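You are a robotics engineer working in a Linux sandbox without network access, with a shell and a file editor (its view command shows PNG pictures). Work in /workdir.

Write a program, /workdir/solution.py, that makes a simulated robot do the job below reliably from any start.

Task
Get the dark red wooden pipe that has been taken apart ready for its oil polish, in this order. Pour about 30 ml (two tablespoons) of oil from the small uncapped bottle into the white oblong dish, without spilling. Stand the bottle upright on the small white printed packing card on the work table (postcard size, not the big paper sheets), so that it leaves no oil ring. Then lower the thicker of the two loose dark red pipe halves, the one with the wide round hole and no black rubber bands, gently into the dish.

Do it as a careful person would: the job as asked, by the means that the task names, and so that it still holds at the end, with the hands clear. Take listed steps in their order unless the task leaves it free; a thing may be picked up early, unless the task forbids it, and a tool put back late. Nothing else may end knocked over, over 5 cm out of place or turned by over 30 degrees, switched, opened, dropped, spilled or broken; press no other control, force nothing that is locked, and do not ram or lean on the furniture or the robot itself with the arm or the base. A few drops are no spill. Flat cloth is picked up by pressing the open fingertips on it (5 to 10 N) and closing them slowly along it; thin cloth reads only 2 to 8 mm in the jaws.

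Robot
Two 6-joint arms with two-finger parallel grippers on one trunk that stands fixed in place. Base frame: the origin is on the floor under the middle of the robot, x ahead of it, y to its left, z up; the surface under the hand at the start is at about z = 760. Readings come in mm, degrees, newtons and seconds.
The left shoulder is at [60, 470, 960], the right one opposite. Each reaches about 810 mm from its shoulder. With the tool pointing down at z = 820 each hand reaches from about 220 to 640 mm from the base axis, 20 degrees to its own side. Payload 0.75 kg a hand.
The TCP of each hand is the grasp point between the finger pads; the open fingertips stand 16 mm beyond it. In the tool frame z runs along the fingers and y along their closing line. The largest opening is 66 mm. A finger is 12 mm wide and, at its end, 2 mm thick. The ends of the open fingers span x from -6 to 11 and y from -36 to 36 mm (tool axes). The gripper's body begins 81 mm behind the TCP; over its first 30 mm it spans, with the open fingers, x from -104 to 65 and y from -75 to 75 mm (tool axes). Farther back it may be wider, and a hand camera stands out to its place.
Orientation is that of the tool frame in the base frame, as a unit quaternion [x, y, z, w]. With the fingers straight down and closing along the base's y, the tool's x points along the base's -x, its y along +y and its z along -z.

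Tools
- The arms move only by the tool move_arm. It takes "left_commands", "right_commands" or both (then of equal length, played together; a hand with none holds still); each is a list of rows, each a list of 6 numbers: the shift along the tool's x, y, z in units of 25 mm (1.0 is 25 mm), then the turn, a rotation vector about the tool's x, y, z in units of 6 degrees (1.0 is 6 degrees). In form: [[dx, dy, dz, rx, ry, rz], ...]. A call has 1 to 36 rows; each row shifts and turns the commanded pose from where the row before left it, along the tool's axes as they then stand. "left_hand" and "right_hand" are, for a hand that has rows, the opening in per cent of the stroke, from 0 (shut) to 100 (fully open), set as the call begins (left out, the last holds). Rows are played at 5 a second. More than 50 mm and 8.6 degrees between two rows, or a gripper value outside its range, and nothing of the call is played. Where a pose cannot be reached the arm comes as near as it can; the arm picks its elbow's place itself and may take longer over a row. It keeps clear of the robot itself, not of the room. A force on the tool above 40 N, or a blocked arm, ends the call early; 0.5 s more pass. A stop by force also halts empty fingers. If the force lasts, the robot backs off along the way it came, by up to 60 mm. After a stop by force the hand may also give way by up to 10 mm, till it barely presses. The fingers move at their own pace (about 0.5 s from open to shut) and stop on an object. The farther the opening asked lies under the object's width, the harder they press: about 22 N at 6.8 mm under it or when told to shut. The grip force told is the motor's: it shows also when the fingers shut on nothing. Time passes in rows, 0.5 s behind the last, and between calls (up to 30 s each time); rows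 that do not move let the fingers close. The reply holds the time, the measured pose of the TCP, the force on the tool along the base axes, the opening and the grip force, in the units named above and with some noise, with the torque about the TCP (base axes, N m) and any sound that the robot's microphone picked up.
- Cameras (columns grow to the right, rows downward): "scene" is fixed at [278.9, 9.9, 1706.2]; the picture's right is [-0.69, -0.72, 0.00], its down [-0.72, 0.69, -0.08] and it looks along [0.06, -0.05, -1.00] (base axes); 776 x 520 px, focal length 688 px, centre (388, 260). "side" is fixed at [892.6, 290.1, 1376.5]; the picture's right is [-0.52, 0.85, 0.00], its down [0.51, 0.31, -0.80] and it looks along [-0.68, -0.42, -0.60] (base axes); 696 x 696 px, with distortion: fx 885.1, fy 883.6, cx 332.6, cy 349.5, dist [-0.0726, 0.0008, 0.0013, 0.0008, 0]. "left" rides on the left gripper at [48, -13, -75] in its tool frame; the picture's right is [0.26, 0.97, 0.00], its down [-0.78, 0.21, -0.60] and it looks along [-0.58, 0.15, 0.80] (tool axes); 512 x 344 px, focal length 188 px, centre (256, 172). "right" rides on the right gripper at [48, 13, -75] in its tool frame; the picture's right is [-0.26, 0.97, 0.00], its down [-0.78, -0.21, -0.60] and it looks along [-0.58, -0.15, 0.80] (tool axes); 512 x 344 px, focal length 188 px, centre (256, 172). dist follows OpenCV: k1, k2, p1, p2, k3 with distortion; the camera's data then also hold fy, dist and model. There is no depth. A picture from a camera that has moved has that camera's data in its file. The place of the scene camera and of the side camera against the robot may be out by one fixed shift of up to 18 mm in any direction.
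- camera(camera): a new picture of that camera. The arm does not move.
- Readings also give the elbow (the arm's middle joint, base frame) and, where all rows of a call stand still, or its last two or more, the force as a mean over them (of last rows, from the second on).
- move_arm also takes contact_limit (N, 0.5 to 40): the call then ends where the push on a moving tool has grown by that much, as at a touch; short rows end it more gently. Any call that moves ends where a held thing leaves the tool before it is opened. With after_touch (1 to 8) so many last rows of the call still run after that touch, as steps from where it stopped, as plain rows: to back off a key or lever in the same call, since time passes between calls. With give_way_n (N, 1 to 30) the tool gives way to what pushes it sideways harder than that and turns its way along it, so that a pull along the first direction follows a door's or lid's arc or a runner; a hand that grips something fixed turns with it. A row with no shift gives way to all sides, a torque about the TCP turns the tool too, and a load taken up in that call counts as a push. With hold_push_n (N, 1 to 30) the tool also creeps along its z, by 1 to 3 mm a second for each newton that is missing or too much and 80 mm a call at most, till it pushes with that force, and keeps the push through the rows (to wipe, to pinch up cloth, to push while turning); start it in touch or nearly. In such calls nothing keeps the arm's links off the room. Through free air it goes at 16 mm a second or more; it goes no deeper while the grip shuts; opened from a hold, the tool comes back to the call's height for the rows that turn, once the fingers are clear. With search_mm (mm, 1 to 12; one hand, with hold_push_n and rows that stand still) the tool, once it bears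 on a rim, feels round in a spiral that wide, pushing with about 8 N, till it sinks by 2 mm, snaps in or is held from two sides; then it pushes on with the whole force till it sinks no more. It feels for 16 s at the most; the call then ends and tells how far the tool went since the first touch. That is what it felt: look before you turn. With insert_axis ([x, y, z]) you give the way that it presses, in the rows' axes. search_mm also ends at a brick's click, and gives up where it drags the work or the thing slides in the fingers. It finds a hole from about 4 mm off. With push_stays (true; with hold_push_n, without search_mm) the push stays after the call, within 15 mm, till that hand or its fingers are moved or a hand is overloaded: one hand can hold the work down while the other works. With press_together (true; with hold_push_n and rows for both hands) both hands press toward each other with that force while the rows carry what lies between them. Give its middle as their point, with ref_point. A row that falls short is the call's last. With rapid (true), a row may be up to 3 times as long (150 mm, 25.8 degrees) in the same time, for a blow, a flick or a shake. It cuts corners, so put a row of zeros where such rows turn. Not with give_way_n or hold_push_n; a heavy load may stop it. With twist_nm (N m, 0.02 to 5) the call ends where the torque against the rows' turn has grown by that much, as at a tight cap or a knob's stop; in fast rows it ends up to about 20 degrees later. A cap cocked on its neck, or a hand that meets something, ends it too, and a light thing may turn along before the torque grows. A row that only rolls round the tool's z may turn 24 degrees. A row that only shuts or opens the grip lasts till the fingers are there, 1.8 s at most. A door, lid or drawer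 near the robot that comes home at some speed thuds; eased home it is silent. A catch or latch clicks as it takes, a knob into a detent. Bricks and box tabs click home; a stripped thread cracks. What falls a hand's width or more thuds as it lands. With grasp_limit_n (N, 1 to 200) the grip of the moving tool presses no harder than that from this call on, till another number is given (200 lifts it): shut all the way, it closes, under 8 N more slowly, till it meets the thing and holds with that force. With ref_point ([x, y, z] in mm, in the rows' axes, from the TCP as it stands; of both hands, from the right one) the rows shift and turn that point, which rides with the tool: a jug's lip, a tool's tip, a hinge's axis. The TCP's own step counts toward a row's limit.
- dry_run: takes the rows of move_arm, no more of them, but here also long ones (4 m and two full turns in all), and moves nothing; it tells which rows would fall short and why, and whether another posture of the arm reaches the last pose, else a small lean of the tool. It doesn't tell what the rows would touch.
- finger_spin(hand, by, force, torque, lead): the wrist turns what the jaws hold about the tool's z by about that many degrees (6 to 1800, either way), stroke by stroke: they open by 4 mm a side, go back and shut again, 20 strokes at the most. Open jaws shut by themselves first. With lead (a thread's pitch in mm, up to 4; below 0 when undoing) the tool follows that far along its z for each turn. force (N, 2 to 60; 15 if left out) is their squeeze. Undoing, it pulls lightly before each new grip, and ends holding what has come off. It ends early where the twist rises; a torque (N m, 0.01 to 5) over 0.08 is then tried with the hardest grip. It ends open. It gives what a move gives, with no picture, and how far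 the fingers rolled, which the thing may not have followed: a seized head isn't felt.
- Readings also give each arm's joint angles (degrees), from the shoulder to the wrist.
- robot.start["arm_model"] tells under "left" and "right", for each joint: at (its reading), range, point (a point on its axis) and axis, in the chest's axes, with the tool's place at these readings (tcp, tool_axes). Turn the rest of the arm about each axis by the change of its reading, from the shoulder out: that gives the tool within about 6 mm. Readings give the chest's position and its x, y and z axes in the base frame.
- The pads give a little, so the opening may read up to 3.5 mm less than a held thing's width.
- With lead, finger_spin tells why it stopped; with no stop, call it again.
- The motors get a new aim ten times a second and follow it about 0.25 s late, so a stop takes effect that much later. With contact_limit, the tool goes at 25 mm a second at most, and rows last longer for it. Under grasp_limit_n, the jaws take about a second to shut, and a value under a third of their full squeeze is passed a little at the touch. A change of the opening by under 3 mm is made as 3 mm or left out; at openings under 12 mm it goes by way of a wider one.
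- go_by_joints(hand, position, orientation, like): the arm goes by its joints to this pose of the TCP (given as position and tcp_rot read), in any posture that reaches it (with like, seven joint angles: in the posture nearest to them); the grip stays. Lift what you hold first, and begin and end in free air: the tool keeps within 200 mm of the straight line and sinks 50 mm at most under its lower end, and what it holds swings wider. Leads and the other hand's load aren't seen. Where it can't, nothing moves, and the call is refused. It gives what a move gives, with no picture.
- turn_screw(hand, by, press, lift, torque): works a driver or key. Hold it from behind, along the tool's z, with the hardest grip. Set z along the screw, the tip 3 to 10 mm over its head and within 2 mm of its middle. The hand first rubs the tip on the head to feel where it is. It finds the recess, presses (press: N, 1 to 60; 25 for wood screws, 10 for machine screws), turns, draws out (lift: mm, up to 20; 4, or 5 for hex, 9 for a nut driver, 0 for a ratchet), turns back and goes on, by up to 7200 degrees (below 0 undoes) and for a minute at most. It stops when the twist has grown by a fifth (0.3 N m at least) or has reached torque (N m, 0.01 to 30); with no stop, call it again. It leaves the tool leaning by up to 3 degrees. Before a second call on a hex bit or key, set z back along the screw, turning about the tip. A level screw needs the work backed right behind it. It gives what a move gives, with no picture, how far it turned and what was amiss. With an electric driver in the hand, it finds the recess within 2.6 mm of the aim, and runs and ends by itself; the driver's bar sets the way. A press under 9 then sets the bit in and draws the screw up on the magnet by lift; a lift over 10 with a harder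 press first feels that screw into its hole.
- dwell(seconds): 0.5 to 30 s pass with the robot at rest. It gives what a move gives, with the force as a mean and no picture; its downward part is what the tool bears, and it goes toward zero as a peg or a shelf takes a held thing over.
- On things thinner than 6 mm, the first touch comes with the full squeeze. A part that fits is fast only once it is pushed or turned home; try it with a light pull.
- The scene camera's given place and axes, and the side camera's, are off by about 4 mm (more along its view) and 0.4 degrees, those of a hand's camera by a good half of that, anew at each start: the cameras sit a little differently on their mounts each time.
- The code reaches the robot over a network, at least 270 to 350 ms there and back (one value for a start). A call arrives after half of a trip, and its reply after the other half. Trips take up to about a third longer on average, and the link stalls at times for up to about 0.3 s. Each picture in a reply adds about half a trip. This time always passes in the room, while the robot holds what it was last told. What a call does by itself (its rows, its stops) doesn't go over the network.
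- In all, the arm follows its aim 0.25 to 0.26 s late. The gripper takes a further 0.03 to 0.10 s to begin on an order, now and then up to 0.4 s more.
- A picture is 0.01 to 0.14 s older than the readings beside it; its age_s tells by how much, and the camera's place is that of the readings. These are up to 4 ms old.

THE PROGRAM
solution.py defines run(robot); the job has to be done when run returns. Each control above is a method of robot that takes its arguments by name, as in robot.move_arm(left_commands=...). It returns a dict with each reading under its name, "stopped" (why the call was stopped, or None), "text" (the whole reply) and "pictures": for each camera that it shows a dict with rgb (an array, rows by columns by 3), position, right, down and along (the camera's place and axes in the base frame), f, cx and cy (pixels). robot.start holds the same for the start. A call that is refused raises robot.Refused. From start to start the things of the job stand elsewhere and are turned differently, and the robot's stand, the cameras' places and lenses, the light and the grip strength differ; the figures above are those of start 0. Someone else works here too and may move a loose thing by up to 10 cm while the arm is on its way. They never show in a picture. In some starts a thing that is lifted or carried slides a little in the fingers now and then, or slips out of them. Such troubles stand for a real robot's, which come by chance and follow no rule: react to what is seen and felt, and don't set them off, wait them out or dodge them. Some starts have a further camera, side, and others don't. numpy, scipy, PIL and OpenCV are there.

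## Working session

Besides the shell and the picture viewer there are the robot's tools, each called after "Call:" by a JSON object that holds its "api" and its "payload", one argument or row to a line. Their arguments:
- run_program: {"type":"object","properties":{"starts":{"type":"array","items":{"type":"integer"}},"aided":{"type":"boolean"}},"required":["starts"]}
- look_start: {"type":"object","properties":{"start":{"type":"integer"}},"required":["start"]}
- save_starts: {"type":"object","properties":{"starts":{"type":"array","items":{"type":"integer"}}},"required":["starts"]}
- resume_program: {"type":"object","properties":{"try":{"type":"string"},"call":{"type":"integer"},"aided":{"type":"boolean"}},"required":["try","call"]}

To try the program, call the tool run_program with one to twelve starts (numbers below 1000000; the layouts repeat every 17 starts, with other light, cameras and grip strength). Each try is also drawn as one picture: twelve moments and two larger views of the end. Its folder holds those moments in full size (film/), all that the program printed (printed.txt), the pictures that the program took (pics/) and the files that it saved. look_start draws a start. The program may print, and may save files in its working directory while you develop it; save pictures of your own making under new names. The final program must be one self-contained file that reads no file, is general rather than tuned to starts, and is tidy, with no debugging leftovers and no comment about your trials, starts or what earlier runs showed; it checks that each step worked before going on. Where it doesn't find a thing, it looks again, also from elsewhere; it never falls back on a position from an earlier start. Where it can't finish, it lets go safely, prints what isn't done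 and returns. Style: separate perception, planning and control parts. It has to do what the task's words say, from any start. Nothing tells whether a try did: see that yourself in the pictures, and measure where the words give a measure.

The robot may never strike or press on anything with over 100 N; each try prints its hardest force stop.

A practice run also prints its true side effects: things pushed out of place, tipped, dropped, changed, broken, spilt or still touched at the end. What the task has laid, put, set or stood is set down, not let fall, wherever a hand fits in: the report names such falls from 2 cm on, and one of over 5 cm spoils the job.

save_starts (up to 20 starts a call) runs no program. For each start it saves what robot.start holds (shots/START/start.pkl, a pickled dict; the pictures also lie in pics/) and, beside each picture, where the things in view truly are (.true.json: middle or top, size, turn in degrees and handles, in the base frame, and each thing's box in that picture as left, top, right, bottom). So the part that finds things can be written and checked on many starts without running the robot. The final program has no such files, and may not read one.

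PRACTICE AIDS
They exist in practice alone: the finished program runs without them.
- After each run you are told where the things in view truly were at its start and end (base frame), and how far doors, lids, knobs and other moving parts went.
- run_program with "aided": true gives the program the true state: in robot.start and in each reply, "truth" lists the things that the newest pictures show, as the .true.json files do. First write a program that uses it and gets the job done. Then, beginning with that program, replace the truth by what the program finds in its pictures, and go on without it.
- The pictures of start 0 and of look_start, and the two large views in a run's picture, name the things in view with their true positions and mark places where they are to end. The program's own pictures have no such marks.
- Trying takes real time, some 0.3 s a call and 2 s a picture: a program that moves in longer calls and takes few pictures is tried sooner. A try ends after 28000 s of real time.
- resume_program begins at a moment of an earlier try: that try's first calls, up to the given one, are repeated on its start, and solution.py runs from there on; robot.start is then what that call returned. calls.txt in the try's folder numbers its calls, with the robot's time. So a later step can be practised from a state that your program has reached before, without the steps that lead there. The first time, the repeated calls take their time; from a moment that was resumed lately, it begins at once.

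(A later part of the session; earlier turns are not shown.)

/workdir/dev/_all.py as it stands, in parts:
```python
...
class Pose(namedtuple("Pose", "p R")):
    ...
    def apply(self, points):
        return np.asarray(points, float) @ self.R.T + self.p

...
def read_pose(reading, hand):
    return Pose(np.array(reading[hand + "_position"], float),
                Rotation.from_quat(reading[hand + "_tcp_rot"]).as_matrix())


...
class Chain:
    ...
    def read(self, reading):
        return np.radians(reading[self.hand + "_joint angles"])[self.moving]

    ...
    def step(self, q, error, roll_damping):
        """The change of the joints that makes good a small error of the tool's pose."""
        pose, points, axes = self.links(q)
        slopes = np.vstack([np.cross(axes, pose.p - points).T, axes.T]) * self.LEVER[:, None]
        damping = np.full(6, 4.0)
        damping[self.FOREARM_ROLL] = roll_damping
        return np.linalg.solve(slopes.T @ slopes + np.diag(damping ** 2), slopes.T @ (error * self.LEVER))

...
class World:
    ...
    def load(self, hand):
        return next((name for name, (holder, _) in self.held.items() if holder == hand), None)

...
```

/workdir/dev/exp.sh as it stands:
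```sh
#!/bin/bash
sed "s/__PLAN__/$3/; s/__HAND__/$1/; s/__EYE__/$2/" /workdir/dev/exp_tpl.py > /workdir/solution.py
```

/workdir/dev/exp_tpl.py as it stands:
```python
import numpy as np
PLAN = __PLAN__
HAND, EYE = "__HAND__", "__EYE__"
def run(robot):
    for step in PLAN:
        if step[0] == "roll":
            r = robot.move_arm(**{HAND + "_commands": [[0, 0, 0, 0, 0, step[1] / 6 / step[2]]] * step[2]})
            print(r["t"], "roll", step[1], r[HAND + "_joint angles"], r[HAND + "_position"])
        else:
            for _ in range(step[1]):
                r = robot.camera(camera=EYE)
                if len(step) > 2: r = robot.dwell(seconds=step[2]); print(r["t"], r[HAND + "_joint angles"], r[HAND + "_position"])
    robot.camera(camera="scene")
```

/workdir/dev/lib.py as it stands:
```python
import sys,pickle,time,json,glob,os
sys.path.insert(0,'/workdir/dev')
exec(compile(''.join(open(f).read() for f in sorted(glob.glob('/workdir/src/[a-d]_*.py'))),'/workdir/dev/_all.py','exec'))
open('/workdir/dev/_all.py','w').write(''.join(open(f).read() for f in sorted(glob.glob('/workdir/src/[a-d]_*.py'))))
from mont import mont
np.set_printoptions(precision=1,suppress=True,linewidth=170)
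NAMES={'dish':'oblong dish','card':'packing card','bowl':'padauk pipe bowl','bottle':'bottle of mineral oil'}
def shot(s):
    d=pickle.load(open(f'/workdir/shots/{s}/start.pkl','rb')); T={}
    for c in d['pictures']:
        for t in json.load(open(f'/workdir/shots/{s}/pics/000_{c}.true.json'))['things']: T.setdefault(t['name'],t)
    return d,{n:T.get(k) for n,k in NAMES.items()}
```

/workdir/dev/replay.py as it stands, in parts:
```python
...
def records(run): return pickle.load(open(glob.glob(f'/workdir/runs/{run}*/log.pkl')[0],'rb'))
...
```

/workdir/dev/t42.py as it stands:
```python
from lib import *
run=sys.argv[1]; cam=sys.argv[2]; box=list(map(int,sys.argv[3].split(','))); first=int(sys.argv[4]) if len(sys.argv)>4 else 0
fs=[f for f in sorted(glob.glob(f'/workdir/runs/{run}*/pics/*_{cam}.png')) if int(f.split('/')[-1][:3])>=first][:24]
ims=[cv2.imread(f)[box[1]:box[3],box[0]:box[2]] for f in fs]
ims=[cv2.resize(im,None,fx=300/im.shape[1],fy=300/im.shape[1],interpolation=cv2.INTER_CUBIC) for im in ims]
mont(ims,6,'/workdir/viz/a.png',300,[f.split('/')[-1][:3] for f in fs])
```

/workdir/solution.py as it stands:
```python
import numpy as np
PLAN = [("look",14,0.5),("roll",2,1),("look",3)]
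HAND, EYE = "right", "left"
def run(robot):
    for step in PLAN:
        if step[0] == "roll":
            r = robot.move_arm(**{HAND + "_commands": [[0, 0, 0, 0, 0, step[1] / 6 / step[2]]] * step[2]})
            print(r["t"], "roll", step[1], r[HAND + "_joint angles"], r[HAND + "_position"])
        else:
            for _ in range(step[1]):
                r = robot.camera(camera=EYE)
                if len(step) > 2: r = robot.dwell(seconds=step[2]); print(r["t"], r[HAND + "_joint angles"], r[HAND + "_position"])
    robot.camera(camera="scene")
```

View /workdir/viz/a.png

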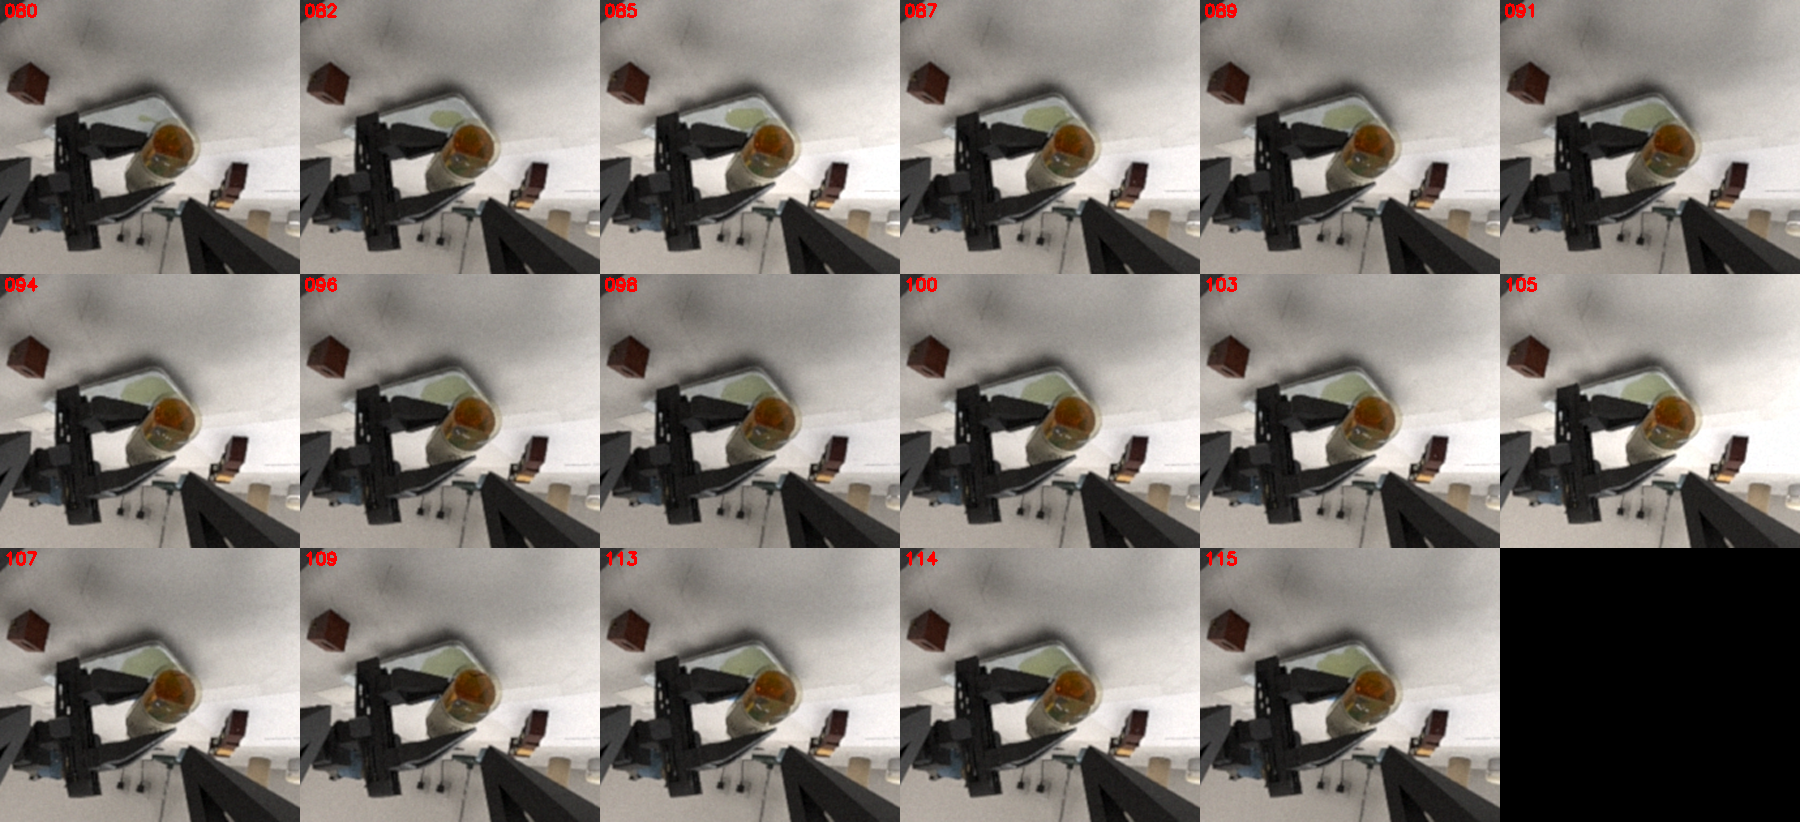

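```bash
cd /workdir; dev/exp.sh right left '[("look",3,0.5)]+[("roll",0.1,2),("look",1)]*16+[("roll",2,1),("look",3)]'; cat solution.py | head -3
```

```text
import numpy as np
PLAN = [("look",3,0.5)]+[("roll",0.1,2),("look",1)]*16+[("roll",2,1),("look",3)]
HAND, EYE = "right", "left"
```

Call:
{"api": "resume_program", "payload": {
  "try": "018_start246",
  "call": 62
}}

```text
start 246: the program ran to its end; ended at 143 s after 43 calls; force stops 0; side effects: oil bottle tipped; oil bottle is still touched; picture: runs/022_start246/film.png
truly, at the start (base frame, mm): bottle of mineral oil middle [295.0, -100.0, 821.0], turned -90.0 degrees; oblong dish middle [385.0, 110.0, 768.0], turned -90.0 degrees; packing card middle [415.0, -110.0, 761.0], turned -90.0 degrees; padauk pipe bowl middle [260.0, 90.0, 777.0], turned -90.0 degrees; pat of beeswax middle [372.0, 28.0, 768.0], turned -127.0 degrees; blue polishing cloth middle [437.0, 132.0, 772.0], its own corners [[408.0, 153.0, 767.0], [417.0, 105.0, 770.0], [463.0, 113.0, 764.0], [458.0, 161.0, 767.0]], 94% lying open; padauk pipe stem middle [407.0, 75.0, 775.0], turned 84.0 degrees; lid middle [440.0, -250.0, 767.0], turned -90.0 degrees; bloodwood pipe stem middle [579.0, 237.0, 794.0], turned -27.0 degrees; rubber ring middle [580.0, 220.0, 785.0]; bloodwood pipe bowl middle [579.0, 237.0, 778.0], turned -27.0 degrees
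truly, at the end (base frame, mm): bottle of mineral oil middle [346.0, 219.0, 846.0], turned -144.0 degrees; oblong dish middle [385.0, 110.0, 768.0], turned -90.0 degrees; packing card middle [415.0, -110.0, 761.0], turned -90.0 degrees; padauk pipe bowl middle [260.0, 90.0, 777.0], turned -90.0 degrees; blue polishing cloth middle [437.0, 132.0, 772.0], its own corners [[408.0, 153.0, 766.0], [417.0, 105.0, 767.0], [462.0, 113.0, 764.0], [457.0, 161.0, 768.0]], 92% lying open; padauk pipe stem middle [407.0, 75.0, 775.0], turned 84.0 degrees; pat of beeswax middle [372.0, 28.0, 768.0], turned -127.0 degrees; bloodwood pipe stem middle [579.0, 237.0, 794.0], turned -27.0 degrees; rubber ring middle [580.0, 220.0, 785.0]; bloodwood pipe bowl middle [579.0, 237.0, 778.0], turned -27.0 degrees; rubber ring middle [640.0, 197.0, 785.0]; walnut pipe stem middle [641.0, 213.0, 795.0], turned -35.0 degrees; walnut pipe bowl middle [641.0, 213.0, 779.0], turned -35.0 degrees; order list middle [656.0, 268.0, 761.0], its own corners [[510.0, 367.0, 760.0], [524.0, 152.0, 761.0], [802.0, 169.0, 760.0], [788.0, 385.0, 760.0]], 100% lying open; paper towel middle [615.0, 35.0, 760.0], its own corners [[475.0, 285.0, 761.0], [475.0, -215.0, 762.0], [755.0, -215.0, 763.0], [755.0, 285.0, 760.0]], 100% lying open; maple pipe stem middle [686.0, 194.0, 794.0], turned -28.0 degrees
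108.9 [67.6, 63.3, 0.0, 53.0, 2.2, -7.2, 92.0] [348.2, 225.0, 843.1]
110.8 [67.6, 63.4, 0.0, 52.9, 2.2, -7.2, 92.0] [348.0, 225.4, 843.2]
112.6 [67.6, 63.4, 0.0, 52.9, 2.3, -7.2, 92.0] [347.9, 225.6, 843.3]
113.9 roll 0.1 [67.6, 63.4, 0.0, 52.8, 2.2, -7.2, 92.1] [347.8, 225.8, 843.4]
115.5 roll 0.1 [67.6, 63.5, 0.0, 52.7, 0.8, -7.3, 94.1] [347.1, 226.3, 843.3]
117.3 roll 0.1 [67.6, 63.5, 0.0, 52.7, 0.8, -7.3, 94.1] [347.2, 226.3, 843.1]
119.0 roll 0.1 [67.6, 63.5, 0.0, 52.7, 0.7, -7.3, 94.1] [347.2, 226.3, 842.9]
120.8 roll 0.1 [67.6, 63.6, 0.0, 52.7, 0.7, -7.3, 94.1] [347.2, 226.1, 842.8]
122.5 roll 0.1 [67.6, 63.6, 0.0, 52.7, 0.7, -7.3, 94.1] [347.2, 226.1, 842.6]
124.2 roll 0.1 [67.6, 63.6, 0.0, 52.7, 0.8, -7.3, 94.1] [347.2, 226.2, 842.5]
125.9 roll 0.1 [67.6, 63.6, 0.0, 52.7, -0.6, -7.4, 96.0] [346.7, 226.4, 842.4]
127.6 roll 0.1 [67.6, 63.7, 0.0, 52.7, -1.1, -7.5, 96.4] [346.8, 226.6, 842.3]
129.4 roll 0.1 [67.6, 63.7, 0.0, 52.7, -1.1, -7.5, 96.4] [346.9, 226.4, 841.8]
131.1 roll 0.1 [67.6, 63.7, 0.0, 52.7, -0.6, -7.5, 96.1] [346.8, 226.3, 841.3]
132.8 roll 0.1 [67.6, 63.7, 0.0, 52.7, -0.6, -7.6, 96.1] [346.7, 226.3, 841.1]
134.6 roll 0.1 [67.6, 63.7, 0.0, 52.7, 0.0, -7.6, 95.7] [347.0, 226.2, 840.9]
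136.3 roll 0.1 [67.6, 63.8, 0.0, 52.7, 1.0, -7.2, 95.0] [347.2, 225.7, 839.6]
138.1 roll 0.1 [67.6, 63.8, 0.0, 52.6, 0.6, -7.1, 95.5] [347.1, 226.0, 840.0]
139.8 roll 0.1 [67.6, 63.8, 0.0, 52.5, 0.7, -7.1, 95.4] [347.3, 226.1, 840.1]
141.4 roll 2 [67.6, 63.8, 0.0, 52.5, 0.6, -7.3, 97.2] [347.4, 226.0, 840.8]
```

```bash
cd /workdir/dev; python3 t42.py 022_start246 left 215,60,345,170
```

```text
(no output)
```

View /workdir/viz/a.png

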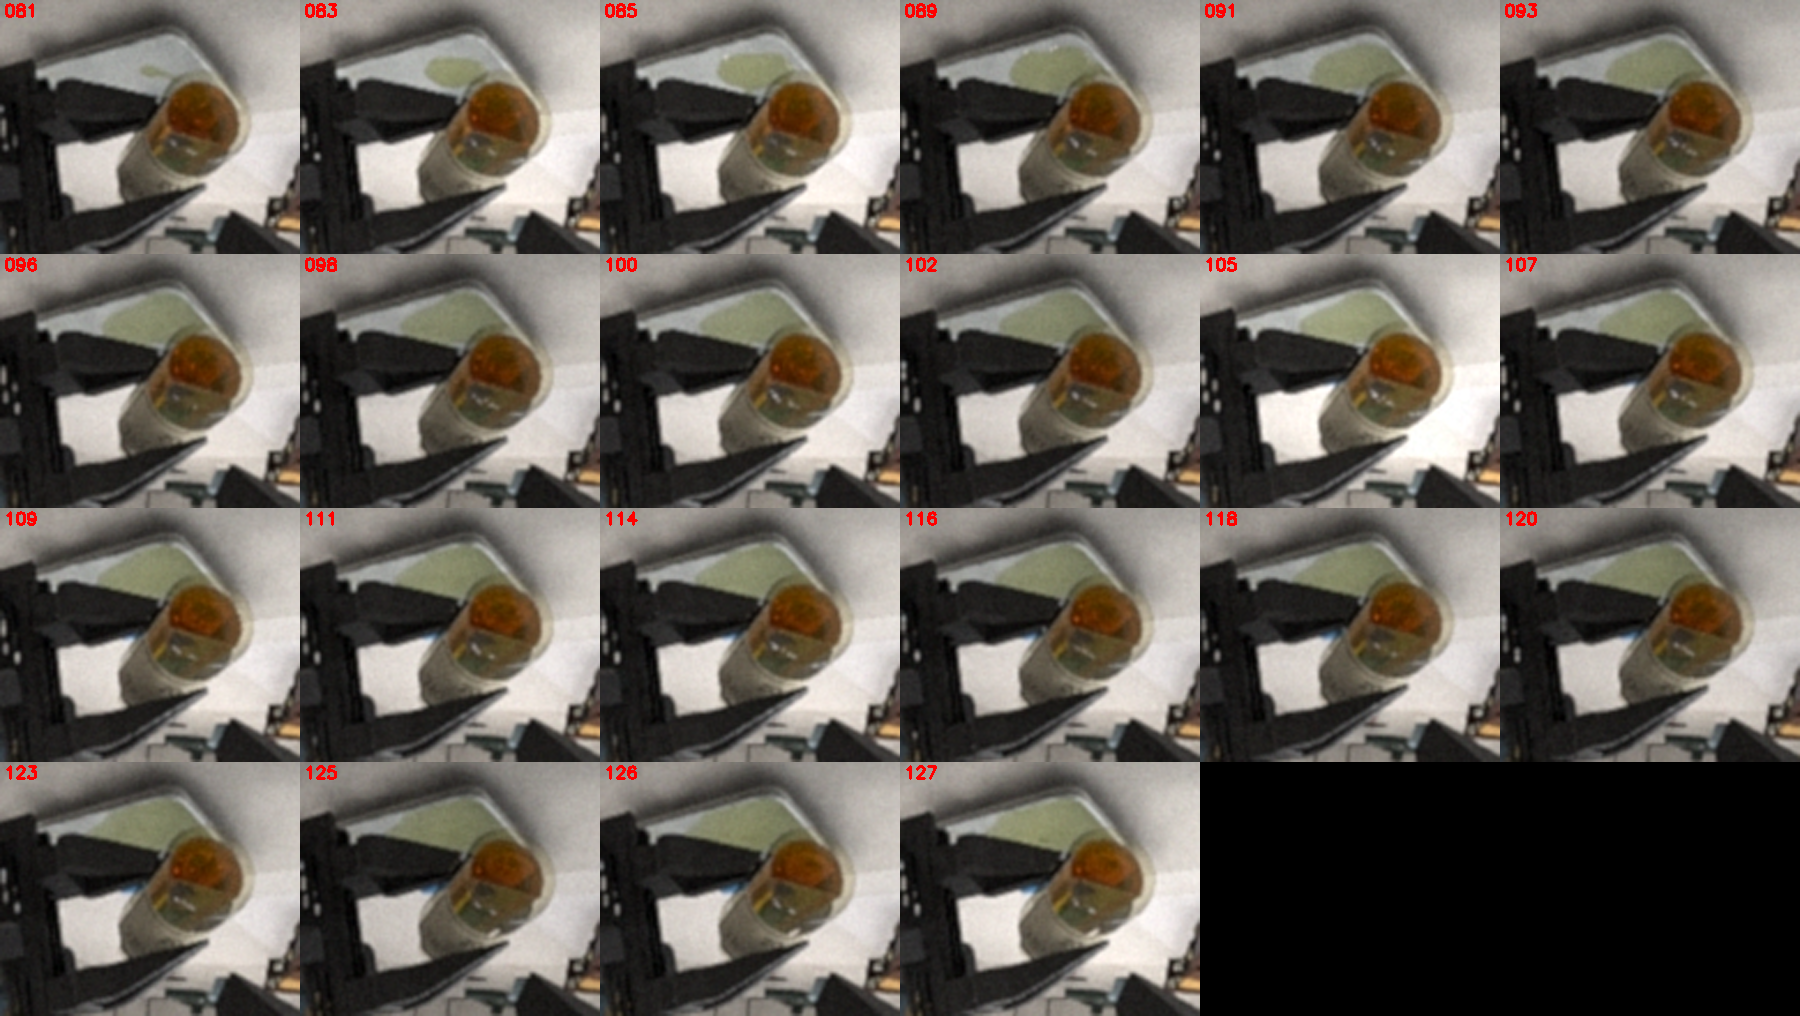

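```bash
cd /workdir; python3 - <<'E'
s=open('dev/exp_tpl.py').read()
s=s.replace('''        else:
''','''        elif step[0] == "shift":
            from scipy.spatial.transform import Rotation
            d = Rotation.from_quat(robot.start[HAND + "_tcp_rot"]).inv().apply(step[1]) / 25 / step[2]
            r = robot.move_arm(**{HAND + "_commands": [[*map(float, d), 0, 0, 0]] * step[2]})
            print(r["t"], "shift", r[HAND + "_joint angles"], r[HAND + "_position"])
        else:
''')
open('dev/exp_tpl.py','w').write(s)
E
dev/exp.sh right left '[("shift",[0,0,-11],2),("look",11,0.5),("roll",2,1),("look",3)]'
```

```text
(no output)
```

Call:
{"api": "resume_program", "payload": {
  "try": "018_start241",
  "call": 181
}}

```text
start 241: the program ran to its end; ended at 363 s after 28 calls; force stops 0; side effects: oil bottle tipped; oil bottle is still touched; picture: runs/023_start241/film.png
truly, at the start (base frame, mm): bottle of mineral oil middle [395.0, -150.0, 821.0], turned -90.0 degrees; oblong dish middle [485.0, 60.0, 768.0], turned -90.0 degrees; packing card middle [515.0, -160.0, 761.0], turned -90.0 degrees; padauk pipe bowl middle [360.0, 40.0, 777.0], turned -90.0 degrees; pat of beeswax middle [472.0, -22.0, 768.0], turned -127.0 degrees; padauk pipe stem middle [507.0, 26.0, 775.0], turned 84.0 degrees; blue polishing cloth middle [537.0, 82.0, 772.0], its own corners [[508.0, 103.0, 767.0], [517.0, 55.0, 770.0], [563.0, 63.0, 764.0], [558.0, 111.0, 767.0]], 94% lying open; lid middle [540.0, -300.0, 767.0], turned -90.0 degrees
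truly, at the end (base frame, mm): bottle of mineral oil middle [459.0, 140.0, 872.0], turned -158.0 degrees; oblong dish middle [485.0, 60.0, 768.0], turned -90.0 degrees; packing card middle [515.0, -160.0, 761.0], turned -90.0 degrees; padauk pipe bowl middle [360.0, 40.0, 777.0], turned -90.0 degrees; blue polishing cloth middle [537.0, 82.0, 772.0], its own corners [[508.0, 103.0, 766.0], [518.0, 55.0, 767.0], [562.0, 63.0, 765.0], [557.0, 111.0, 767.0]], 92% lying open; padauk pipe stem middle [507.0, 26.0, 775.0], turned 84.0 degrees; pat of beeswax middle [472.0, -22.0, 768.0], turned -127.0 degrees; rubber ring middle [680.0, 170.0, 785.0]; bloodwood pipe stem middle [679.0, 187.0, 794.0], turned -27.0 degrees; bloodwood pipe bowl middle [679.0, 187.0, 778.0], turned -27.0 degrees; rubber ring middle [740.0, 147.0, 785.0]; walnut pipe stem middle [741.0, 163.0, 795.0], turned -35.0 degrees; walnut pipe bowl middle [741.0, 163.0, 779.0], turned -35.0 degrees; paper towel middle [715.0, -15.0, 760.0], its own corners [[575.0, 235.0, 761.0], [575.0, -265.0, 762.0], [855.0, -265.0, 763.0], [855.0, 235.0, 760.0]], 100% lying open; order list middle [756.0, 218.0, 761.0], its own corners [[610.0, 317.0, 760.0], [624.0, 102.0, 761.0], [902.0, 120.0, 760.0], [888.0, 335.0, 760.0]], 100% lying open; rubber ring middle [786.0, 127.0, 785.0]
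339.7 shift [58.6, 54.9, 0.0, 67.7, -3.2, -17.2, 98.4] [435.4, 150.4, 869.6]
341.6 [58.6, 54.8, 0.0, 67.6, -3.2, -17.2, 98.4] [435.5, 150.6, 870.4]
343.4 [58.6, 54.8, 0.0, 67.5, -3.2, -17.3, 98.4] [435.6, 151.1, 871.5]
345.2 [58.6, 54.8, 0.0, 67.5, -3.2, -17.3, 98.4] [435.9, 151.0, 872.2]
347.1 [58.6, 54.8, 0.0, 67.4, -3.2, -17.3, 98.4] [436.1, 151.4, 873.0]
348.9 [58.6, 54.8, 0.0, 67.4, -3.2, -17.3, 98.4] [436.0, 151.7, 873.6]
350.8 [58.6, 54.8, 0.0, 67.3, -3.2, -17.3, 98.4] [436.1, 151.8, 874.1]
352.6 [58.6, 54.7, 0.0, 67.3, -3.2, -17.3, 98.4] [436.3, 151.8, 874.6]
354.4 [58.6, 54.7, 0.0, 67.3, -3.2, -17.3, 98.4] [436.4, 152.0, 875.0]
356.2 [58.6, 54.7, 0.0, 67.3, -3.2, -17.4, 98.4] [436.3, 151.8, 875.3]
358.1 [58.6, 54.7, 0.0, 67.2, -3.2, -17.4, 98.4] [436.4, 151.9, 875.7]
359.9 [58.6, 54.7, 0.0, 67.2, -3.2, -17.4, 98.4] [436.4, 152.3, 876.0]
361.0 roll 2 [58.6, 54.7, 0.0, 67.2, -2.9, -17.2, 99.8] [436.6, 152.0, 875.6]
```

```bash
cd /workdir/dev; python3 t42.py 023_start241 left 220,0,400,190
```

```text
(no output)
```

View /workdir/viz/a.png

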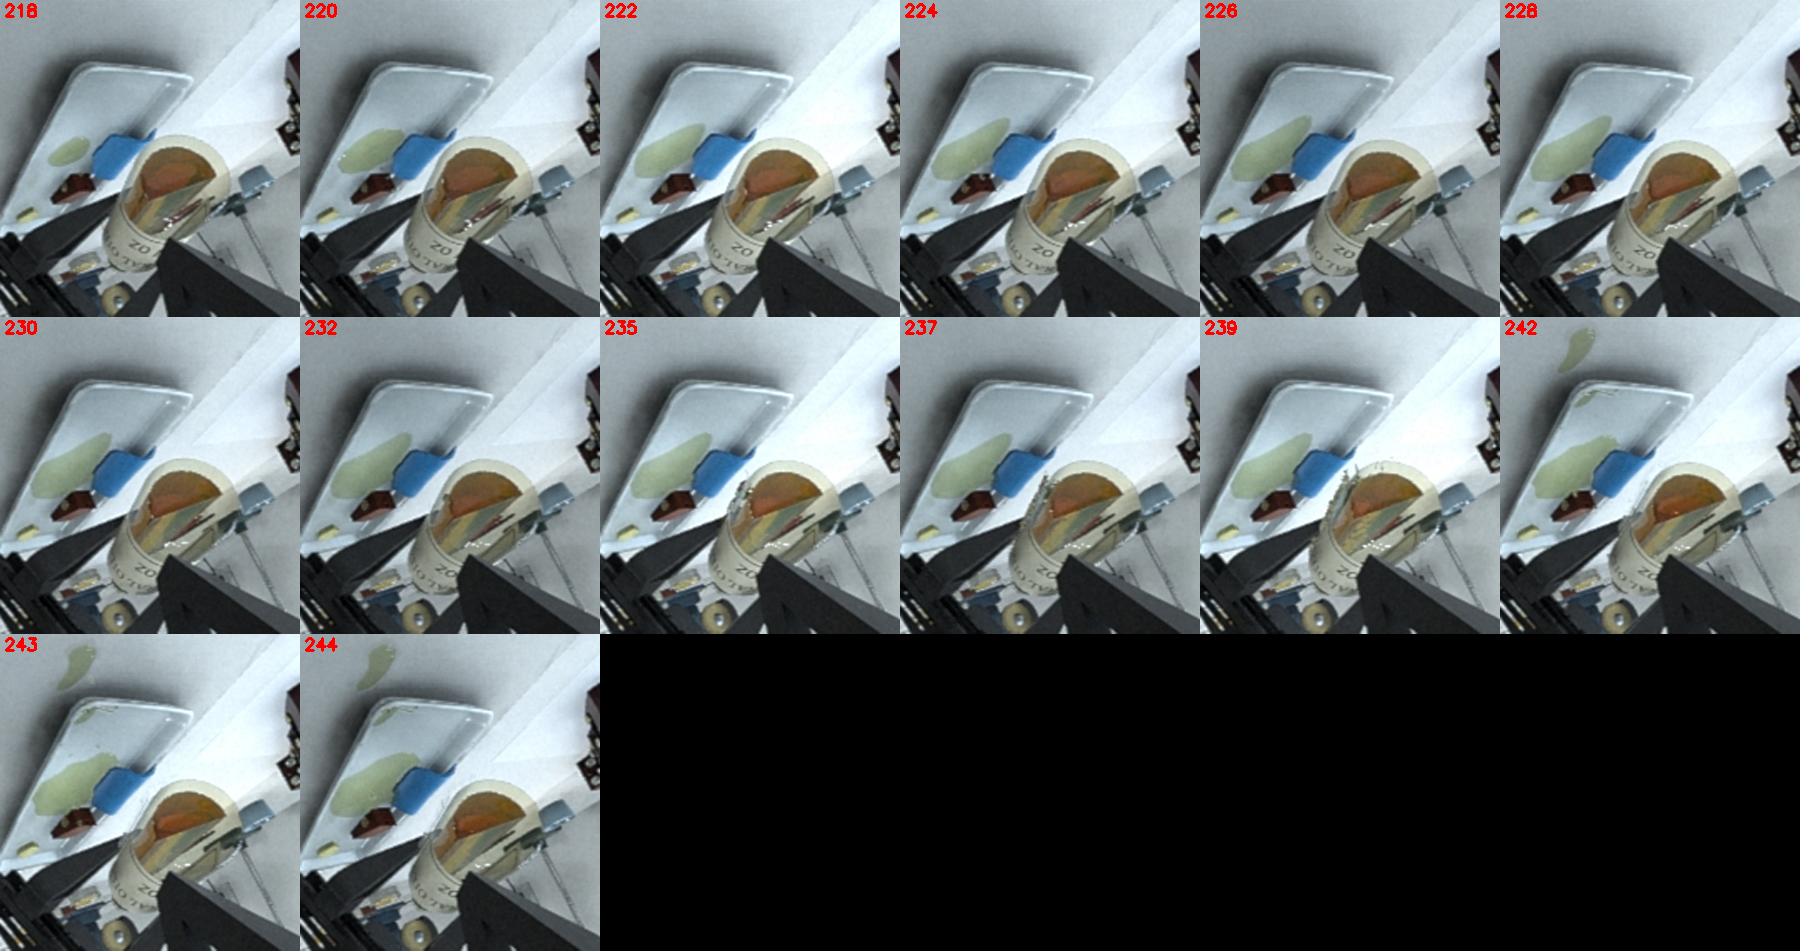

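```bash
cd /workdir/dev; cat > flow.py <<'E'
"""time series of read tilt and gauge readings of each run -> /tmp/flow.pkl"""
from replay import *
import re
out={}
for run in sys.argv[1:]:
  for d in sorted(glob.glob(f'/workdir/runs/{run}*')):
    name=d.split('/')[-1]
    st,rec=records(name)
    L=open(d+'/dbg.txt').read().split('\n'); G=[]; n=0
    hand=re.findall(r'bottle_grip: (\w+)','\n'.join(L))[-1]
    for l in L:
        m=re.match(r'observe: #(\d+) scene',l)
        if m: n=int(m[1])
        m=re.match(r'oil: \[\s*([\d.]+)\s+([\d.]+)\s*\]',l)
        if m: G.append((n,float(m[1]),float(m[2])))
    first=[g[0] for g in G if g[1]>.25][0]
    gi=[i for i in range(first) if rec[i][0]=='move_arm' and rec[i][1].get(hand+'_hand')==0][-1]
    ax=read_pose(rec[gi][2],hand).R.T@UP
    T=[(r['t'],np.degrees(np.arccos((read_pose(r,hand).R@ax)[2])),m) for m,k,r in rec[first-12:G[-1][0]] if hand+'_tcp_rot' in r]
    out[name]=(T,[(rec[n-1][2].get('t'),a,b) for n,a,b in G if n>first-9])
pickle.dump(out,open('/tmp/flow.pkl','wb'))
for k in list(out)[:2]: print(k,[(t,round(a,2),m[0]) for t,a,m in out[k][0]],out[k][1])
E
python3 flow.py 016 017 018 | cut -c1-2500; python3 -c "
from replay import *
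st,rec=records('018_start246'); print([k for k in rec[62][2]], rec[62][2]['text'][:400]); print({k:v for k,v in rec[62][2]['pictures']['scene'].items() if k!='rgb'})"
```

```text
016_start207 [(95.6, np.float64(80.46), 'm'), (98.1, np.float64(82.66), 'm'), (101.3, np.float64(84.53), 'm'), (104.3, np.float64(86.92), 'm'), (107.9, np.float64(87.04), 'd'), (111.6, np.float64(87.15), 'd'), (115.2, np.float64(87.16), 'd'), (118.0, np.float64(89.57), 'm'), (120.4, np.float64(89.6), 'd'), (124.1, np.float64(89.6), 'd'), (127.8, np.float64(89.6), 'd'), (130.4, np.float64(90.9), 'm'), (132.8, np.float64(91.44), 'd'), (136.5, np.float64(91.45), 'd'), (140.2, np.float64(91.45), 'd'), (144.6, np.float64(42.08), 'm'), (147.5, np.float64(42.08), 'd'), (155.0, np.float64(1.54), 'm')] [(None, 0.0, 0.0), (None, 0.0, 0.0), (None, 2.8, 2.9), (None, 7.1, 7.2), (None, 8.8, 8.9), (None, 9.2, 9.2), (None, 15.4, 15.6), (None, 18.9, 19.0), (None, 21.2, 21.2), (None, 25.1, 25.2), (None, 29.4, 29.5), (None, 32.0, 32.0), (None, 33.0, 33.1)]
016_start208 [(93.4, np.float64(74.89), 'm'), (95.7, np.float64(76.75), 'm'), (98.2, np.float64(78.72), 'm'), (100.5, np.float64(80.91), 'm'), (103.9, np.float64(80.79), 'd'), (107.3, np.float64(80.79), 'd'), (110.8, np.float64(80.79), 'd'), (113.2, np.float64(83.28), 'm'), (115.5, np.float64(83.28), 'd'), (118.9, np.float64(83.28), 'd'), (122.3, np.float64(83.28), 'd'), (124.8, np.float64(84.13), 'm'), (127.1, np.float64(84.07), 'd'), (130.5, np.float64(84.07), 'd'), (133.9, np.float64(84.07), 'd'), (136.2, np.float64(85.49), 'm'), (138.5, np.float64(85.55), 'd'), (142.0, np.float64(85.53), 'd'), (145.4, np.float64(85.53), 'd'), (147.8, np.float64(86.27), 'm'), (150.1, np.float64(86.35), 'd'), (153.6, np.float64(86.35), 'd'), (158.1, np.float64(36.86), 'm'), (160.9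, np.float64(36.96), 'd'), (168.5, np.float64(2.8), 'm')] [(None, 0.0, 0.0), (None, 0.0, 0.0), (None, 2.2, 2.2), (None, 6.8, 6.8), (None, 7.7, 7.7), (None, 8.4, 8.4), (None, 15.3, 15.3), (None, 18.1, 18.2), (None, 18.7, 18.7), (None, 19.8, 19.8), (None, 21.0, 21.0), (None, 21.9, 22.0), (None, 23.2, 23.2), (None, 24.7, 24.8), (None, 26.0, 26.1), (None, 26.9, 27.0), (None, 34.7, 34.9), (None, 34.9, 35.0)]
['stopped', 'text', 'taken', 'pictures'] taken
{'position': array([ 425.3,    2.8, 1699.1]), 'right': array([0.1, 1. , 0. ]), 'down': array([ 1. , -0.1, -0.3]), 'along': array([-0.3,  0. , -1. ]), 'f': 664.0, 'cx': 388.0, 'cy': 260.0, 'age_s': 0.062}
```

```bash
cd /workdir/dev; sed -i "s/\[(rec\[n-1\]\[2\].get('t'),a,b) for/[([r['t'] for m,k,r in rec[:n] if 't' in r][-1],a,b) for/" flow.py; python3 flow.py 016 017 018 >/dev/null; cat > flow2.py <<'E'
import pickle,numpy as np
from scipy.optimize import least_squares,minimize_scalar
D=pickle.load(open('/tmp/flow.pkl','rb')); D.pop('018_start241')
def sim(T,th0,k,tau,h,lead):
    """poured volume at each reading"""
    V=0; out={}; t,a=T[0][:2]
    for t1,a1,m in T[1:]:
        ts=max(t,t1-lead) if m=='move_arm' else t
        for dt,ang in ((ts-t,a),(t1-ts,a1)):
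            R=k*(ang-th0)-V
            if R>0: V+=min(R,(R+h)*(1-np.exp(-dt/tau)))
        out[t1]=V; t,a=t1,a1
    return out
def res(name,th0,p,lim=16.5,upto=99):
    T,G=D[name]; V=sim(T,th0,*p); r=[]; cnt=0
    for t,a,b in G[:-1]:
        if a>lim or b-a>1.5: break
        if a>.9: cnt+=1
        if cnt>upto: break
        if t in V: r.append(V[t]-a)
    return np.array(r)
def best(name,p,**k):
    T,G=D[name]; t1=[g[0] for g in G if g[1]>.25][0]; a=[x[1] for x in T if x[0]==t1][0]
    return minimize_scalar(lambda th:(res(name,th,p,**k)**2).sum(),bounds=(a-5,a),method='bounded').x
if __name__=='__main__':
  for free in ('all','h0'):
    def P(x): return (4.8,x[0],x[1] if free=='all' else 0,x[2])
    f=lambda x:np.concatenate([res(n,best(n,P(x)),P(x)) for n in D])
    s=least_squares(f,[3.5,1,1.0],diff_step=.02); p=P(s.x); print(free,p,np.sqrt((s.fun**2).mean()))
    full=np.array([best(n,p) for n in D])
    for upto in (1,2,3):
        e=(np.array([best(n,p,upto=upto) for n in D])-full)*4.8; print(upto,e.mean().round(2),e.std().round(2),e.min().round(1),e.max().round(1))
  for n,th in zip(D,full):
    T,G=D[n]; V=sim(T,th,*p); print(n,f'{th:.1f}',' '.join(f'{a:.1f}/{V[t]:.1f}' for t,a,b in G if t in V and a>.2))
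E
python3 flow2.py
```

```text
all (4.8, np.float64(4.41794410267123), np.float64(1.3522353944248626), np.float64(1.0195851911096416)) 0.4788609921056139
1 -0.24 1.25 -3.5 2.2
2 -0.25 0.64 -1.9 1.2
3 -0.08 0.32 -1.1 0.5
h0 (4.8, np.float64(3.986184656373815), 0, np.float64(0.9838711429152538)) 0.4961862704692968
1 -0.24 1.18 -3.2 2.0
2 -0.27 0.63 -1.6 1.1
3 -0.22 0.34 -1.0 0.4
016_start207 85.1 2.8/1.9 7.1/6.3 8.8/8.4 9.2/9.3 15.4/16.4 18.9/19.5 21.2/20.7 25.1/26.1 29.4/28.7 32.0/29.8 33.0/30.2
016_start208 78.9 2.2/2.1 6.8/6.1 7.7/7.8 8.4/8.5 15.3/15.6 18.1/18.7 18.7/20.0 19.8/22.9 21.0/24.0 21.9/24.5 23.2/28.6 24.7/30.5 26.0/31.3 26.9/33.8 34.7/34.9 34.9/35.4
016_start210 80.4 0.9/1.2 5.4/4.7 11.4/11.3 13.8/13.7 14.1/14.6 18.0/19.2 19.6/21.2 20.3/22.0 22.1/27.1 24.1/29.3 25.6/30.2 26.7/32.4 32.8/33.2 32.8/33.5
016_start212 82.2 2.9/2.7 9.3/8.0 11.4/10.6 11.5/11.7 16.0/17.7 18.1/20.3 19.8/21.4 21.4/25.9 21.5/28.2 21.4/29.2 34.1/29.6
016_start213 81.8 1.6/1.5 5.1/4.7 5.7/6.0 5.9/6.5 14.2/13.5 16.5/16.6 17.6/17.9 18.9/20.7 20.0/22.1 21.3/22.7 23.3/28.0 25.0/30.2 26.1/31.1 27.5/32.1 28.6/32.5 29.0/32.7 30.1/32.7
016_start214 80.9 0.4/1.2 4.1/4.7 9.9/9.7 13.1/12.1 13.9/13.1 16.3/17.7 18.1/19.7 20.0/20.5 22.1/25.4 23.1/27.6 24.4/28.5 25.5/31.0 26.7/32.1 28.3/32.5 31.3/32.6
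016_start215 85.4 3.3/3.8 9.9/9.7 12.8/11.8 13.5/12.6 16.3/17.9 18.4/20.3 19.6/21.2 20.6/26.2 22.9/28.3 25.0/29.1 26.4/31.9 27.5/33.2 28.2/33.7 29.6/33.9
016_start216 81.9 0.9/1.3 6.5/6.0 12.4/12.7 15.6/15.5 17.7/16.7 19.3/20.2 20.3/21.7 20.8/21.9 22.2/25.9 23.7/27.6 25.1/28.4 26.5/30.7 34.6/32.4 34.0/33.1
016_start217 83.7 0.4/0.7 4.1/3.7 9.3/8.4 10.6/10.2 11.1/10.9 16.3/17.7 19.2/20.6 20.4/21.7 21.9/26.1 23.4/28.0 24.3/28.7 25.5/31.4 35.0/32.6 34.2/33.1
016_start218 78.5 0.4/0.9 4.1/4.4 9.6/10.1 12.5/12.6 14.4/13.6 17.0/18.6 18.9/20.6 19.8/21.5 21.3/27.0 23.6/29.3 25.6/30.3 26.9/32.0 28.0/32.1 29.0/32.2 33.7/32.2
016_start219 83.3 0.9/1.2 6.7/5.6 12.0/11.8 14.1/14.2 14.9/15.6 18.0/20.2 21.8/22.2 23.1/23.3 26.0/27.3 30.7/29.4 32.7/30.1
016_start220 83.6 3.0/2.3 7.0/6.8 8.7/8.6 9.8/9.4 15.8/16.5 19.7/19.1 21.7/20.6 24.8/25.3 28.1/27.3 30.4/27.8 30.6/28.0
017_start221 84.1 0.7/1.3 4.7/5.5 11.1/11.5 14.6/13.9 15.2/14.9 18.6/19.5 20.2/21.5 21.1/22.3 22.2/27.6 24.2/29.3 26.5/30.0 28.6/32.0 29.6/32.8 30.5/33.2 31.7/33.3
017_start222 81.6 2.5/2.7 7.9/7.8 11.2/10.2 11.8/11.2 15.7/17.2 19.0/20.1 20.5/21.2 24.3/27.2 29.7/30.2 32.9/31.4 34.2/32.0
017_start223 79.6 3.0/2.3 7.6/7.2 9.2/9.2 9.9/10.0 15.1/15.7 18.3/18.4 19.9/19.5 23.7/25.0 27.4/27.4 29.1/28.4 32.1/28.8
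017_start226 82.6 0.4/0.1 3.1/2.0 6.1/5.9 7.6/7.4 7.8/8.0 14.4/15.3 17.7/18.5 18.3/19.8 18.9/22.3 19.8/23.2 20.1/23.6 20.4/27.1 20.0/28.7 20.0/29.3 27.1/29.6
017_start228 82.4 0.7/0.7 4.2/3.5 8.6/7.9 9.6/9.8 10.7/10.6 16.4/17.3 19.7/20.3 22.4/21.4 24.7/25.1 27.4/26.5 29.6/27.1 31.4/27.4
017_start230 83.6 2.0/2.1 7.6/6.8 8.8/8.8 8.9/9.5 16.6/16.3 19.1/19.5 20.5/20.7 23.1/25.5 24.8/28.1 26.1/29.2 33.5/31.7 34.2/33.0
017_start231 79.8 4.2/4.8 10.8/10.5 13.5/13.0 13.9/14.0 17.0/19.5 19.7/21.9 21.8/23.0 22.9/27.0 23.9/28.7 24.8/29.5 25.6/31.4 26.7/31.9 28.1/32.1 30.9/32.2
017_start232 82.8 5.1/4.9 11.8/11.7 14.7/14.4 15.2/15.5 17.2/20.7 19.0/22.9 19.9/23.7 21.1/28.3 23.5/30.7 25.7/31.9 26.7/34.0 28.7/34.8 33.7/35.1 33.8/35.3
017_start234 86.1 2.6/2.1 6.6/6.3 8.2/8.1 8.6/8.8 15.1/15.3 18.2/18.1 19.4/19.3 21.2/25.0 23.1/27.5 24.6/28.8 26.1/31.8 27.0/32.8 27.8/33.2 33.6/33.4
017_start235 83.3 2.4/2.5 7.4/7.6 9.2/9.5 11.3/10.3 15.8/16.3 17.9/19.0 18.7/20.0 19.5/22.7 20.4/24.0 20.6/24.5 21.6/29.7 24.6/32.1 26.4/32.7 27.9/34.6 34.1/35.4 34.3/35.7
017_start236 80.4 4.0/2.5 9.2/8.3 10.8/10.9 11.1/12.0 17.1/19.2 21.9/22.5 25.2/23.9 27.8/26.4 29.8/27.5 31.4/28.5 33.2/29.0
017_start237 85.4 3.0/2.5 7.2/6.5 8.3/8.3 8.6/8.9 15.7/16.3 19.5/19.1 21.1/20.3 22.9/24.4 26.8/26.2 28.9/26.9 32.2/27.3
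018_start238 84.8 1.8/1.7 5.7/5.8 7.7/7.4 7.5/8.0 15.4/15.1 18.5/18.4 19.0/19.6 20.4/25.0 22.4/27.1 24.1/27.9 26.5/30.2 32.1/31.3 33.5/31.7
018_start242 86.2 2.7/2.9 7.6/7.5 9.3/10.1 12.0/11.1 16.8/18.2 18.6/21.3 19.1/22.7 19.1/26.0 18.0/27.4 18.0/28.0 17.6/28.8 17.6/29.2 17.6/29.4 17.5/29.4 17.5/29.4 17.6/29.4 28.4/29.4
018_start244 81.8 2.4/1.9 6.0/6.2 7.9/7.9 11.6/8.5 15.3/15.6 18.6/18.7 18.0/19.9 18.4/22.1 18.3/23.0 16.1/23.3 16.4/25.8 16.3/26.3 15.7/26.5 27.0/26.6
018_start246 80.8 1.3/1.7 6.2/5.7 7.6/7.4 8.2/8.3 15.3/15.6 18.0/18.6 19.7/19.9 21.3/25.2 21.4/27.4 21.7/28.2 20.3/30.0 21.1/30.9 26.7/30.9 29.7/30.9
018_start247 84.7 4.2/3.8 9.4/9.1 11.1/11.2 11.4/11.8 17.5/18.7 19.9/22.0 22.0/23.2 23.9/27.6 25.4/29.6 26.3/30.3 27.4/31.8 28.5/32.3 29.2/32.3 30.3/32.3
018_start248 83.1 2.0/2.2 6.4/7.2 9.4/9.1 10.5/9.5 15.8/16.5 18.1/19.7 19.8/21.0 21.7/26.1 22.6/28.5 23.3/29.2 24.2/33.3 34.5/35.1 35.2/36.0
018_start249 85.2 3.1/3.4 10.0/10.5 13.3/13.2 14.9/14.3 16.6/19.0 18.1/21.0 18.5/21.9 20.2/28.1 22.5/30.5 25.3/31.6 26.8/33.8 27.7/34.7 28.2/35.1 30.0/35.3
018_start250 82.9 4.9/5.2 11.5/11.4 14.1/13.9 15.1/15.0 18.1/19.3 19.8/21.2 21.0/21.9 22.9/26.4 24.3/28.4 25.9/29.2 27.3/31.2 27.9/32.0 28.2/32.0 29.3/32.0
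018_start251 82.1 0.6/1.0 5.9/5.6 12.4/12.5 15.4/15.3 16.3/16.4 18.2/20.5 19.9/22.3 20.4/23.0 21.8/27.1 23.2/29.0 24.3/29.8 25.7/32.7 34.5/34.1 34.4/34.7
018_start254 82.8 0.4/0.7 4.7/3.7 8.7/8.4 10.6/10.6 10.7/11.5 16.7/18.3 20.2/21.1 22.4/22.1 24.9/26.2 28.3/27.9 29.3/28.6 31.5/28.9
018_start256 82.2 0.8/1.6 6.3/6.3 12.4/12.1 14.6/14.7 15.9/15.8 19.2/20.7 22.8/22.7 25.1/23.5 27.2/25.8 28.7/26.7 29.4/27.0 30.1/27.2
```

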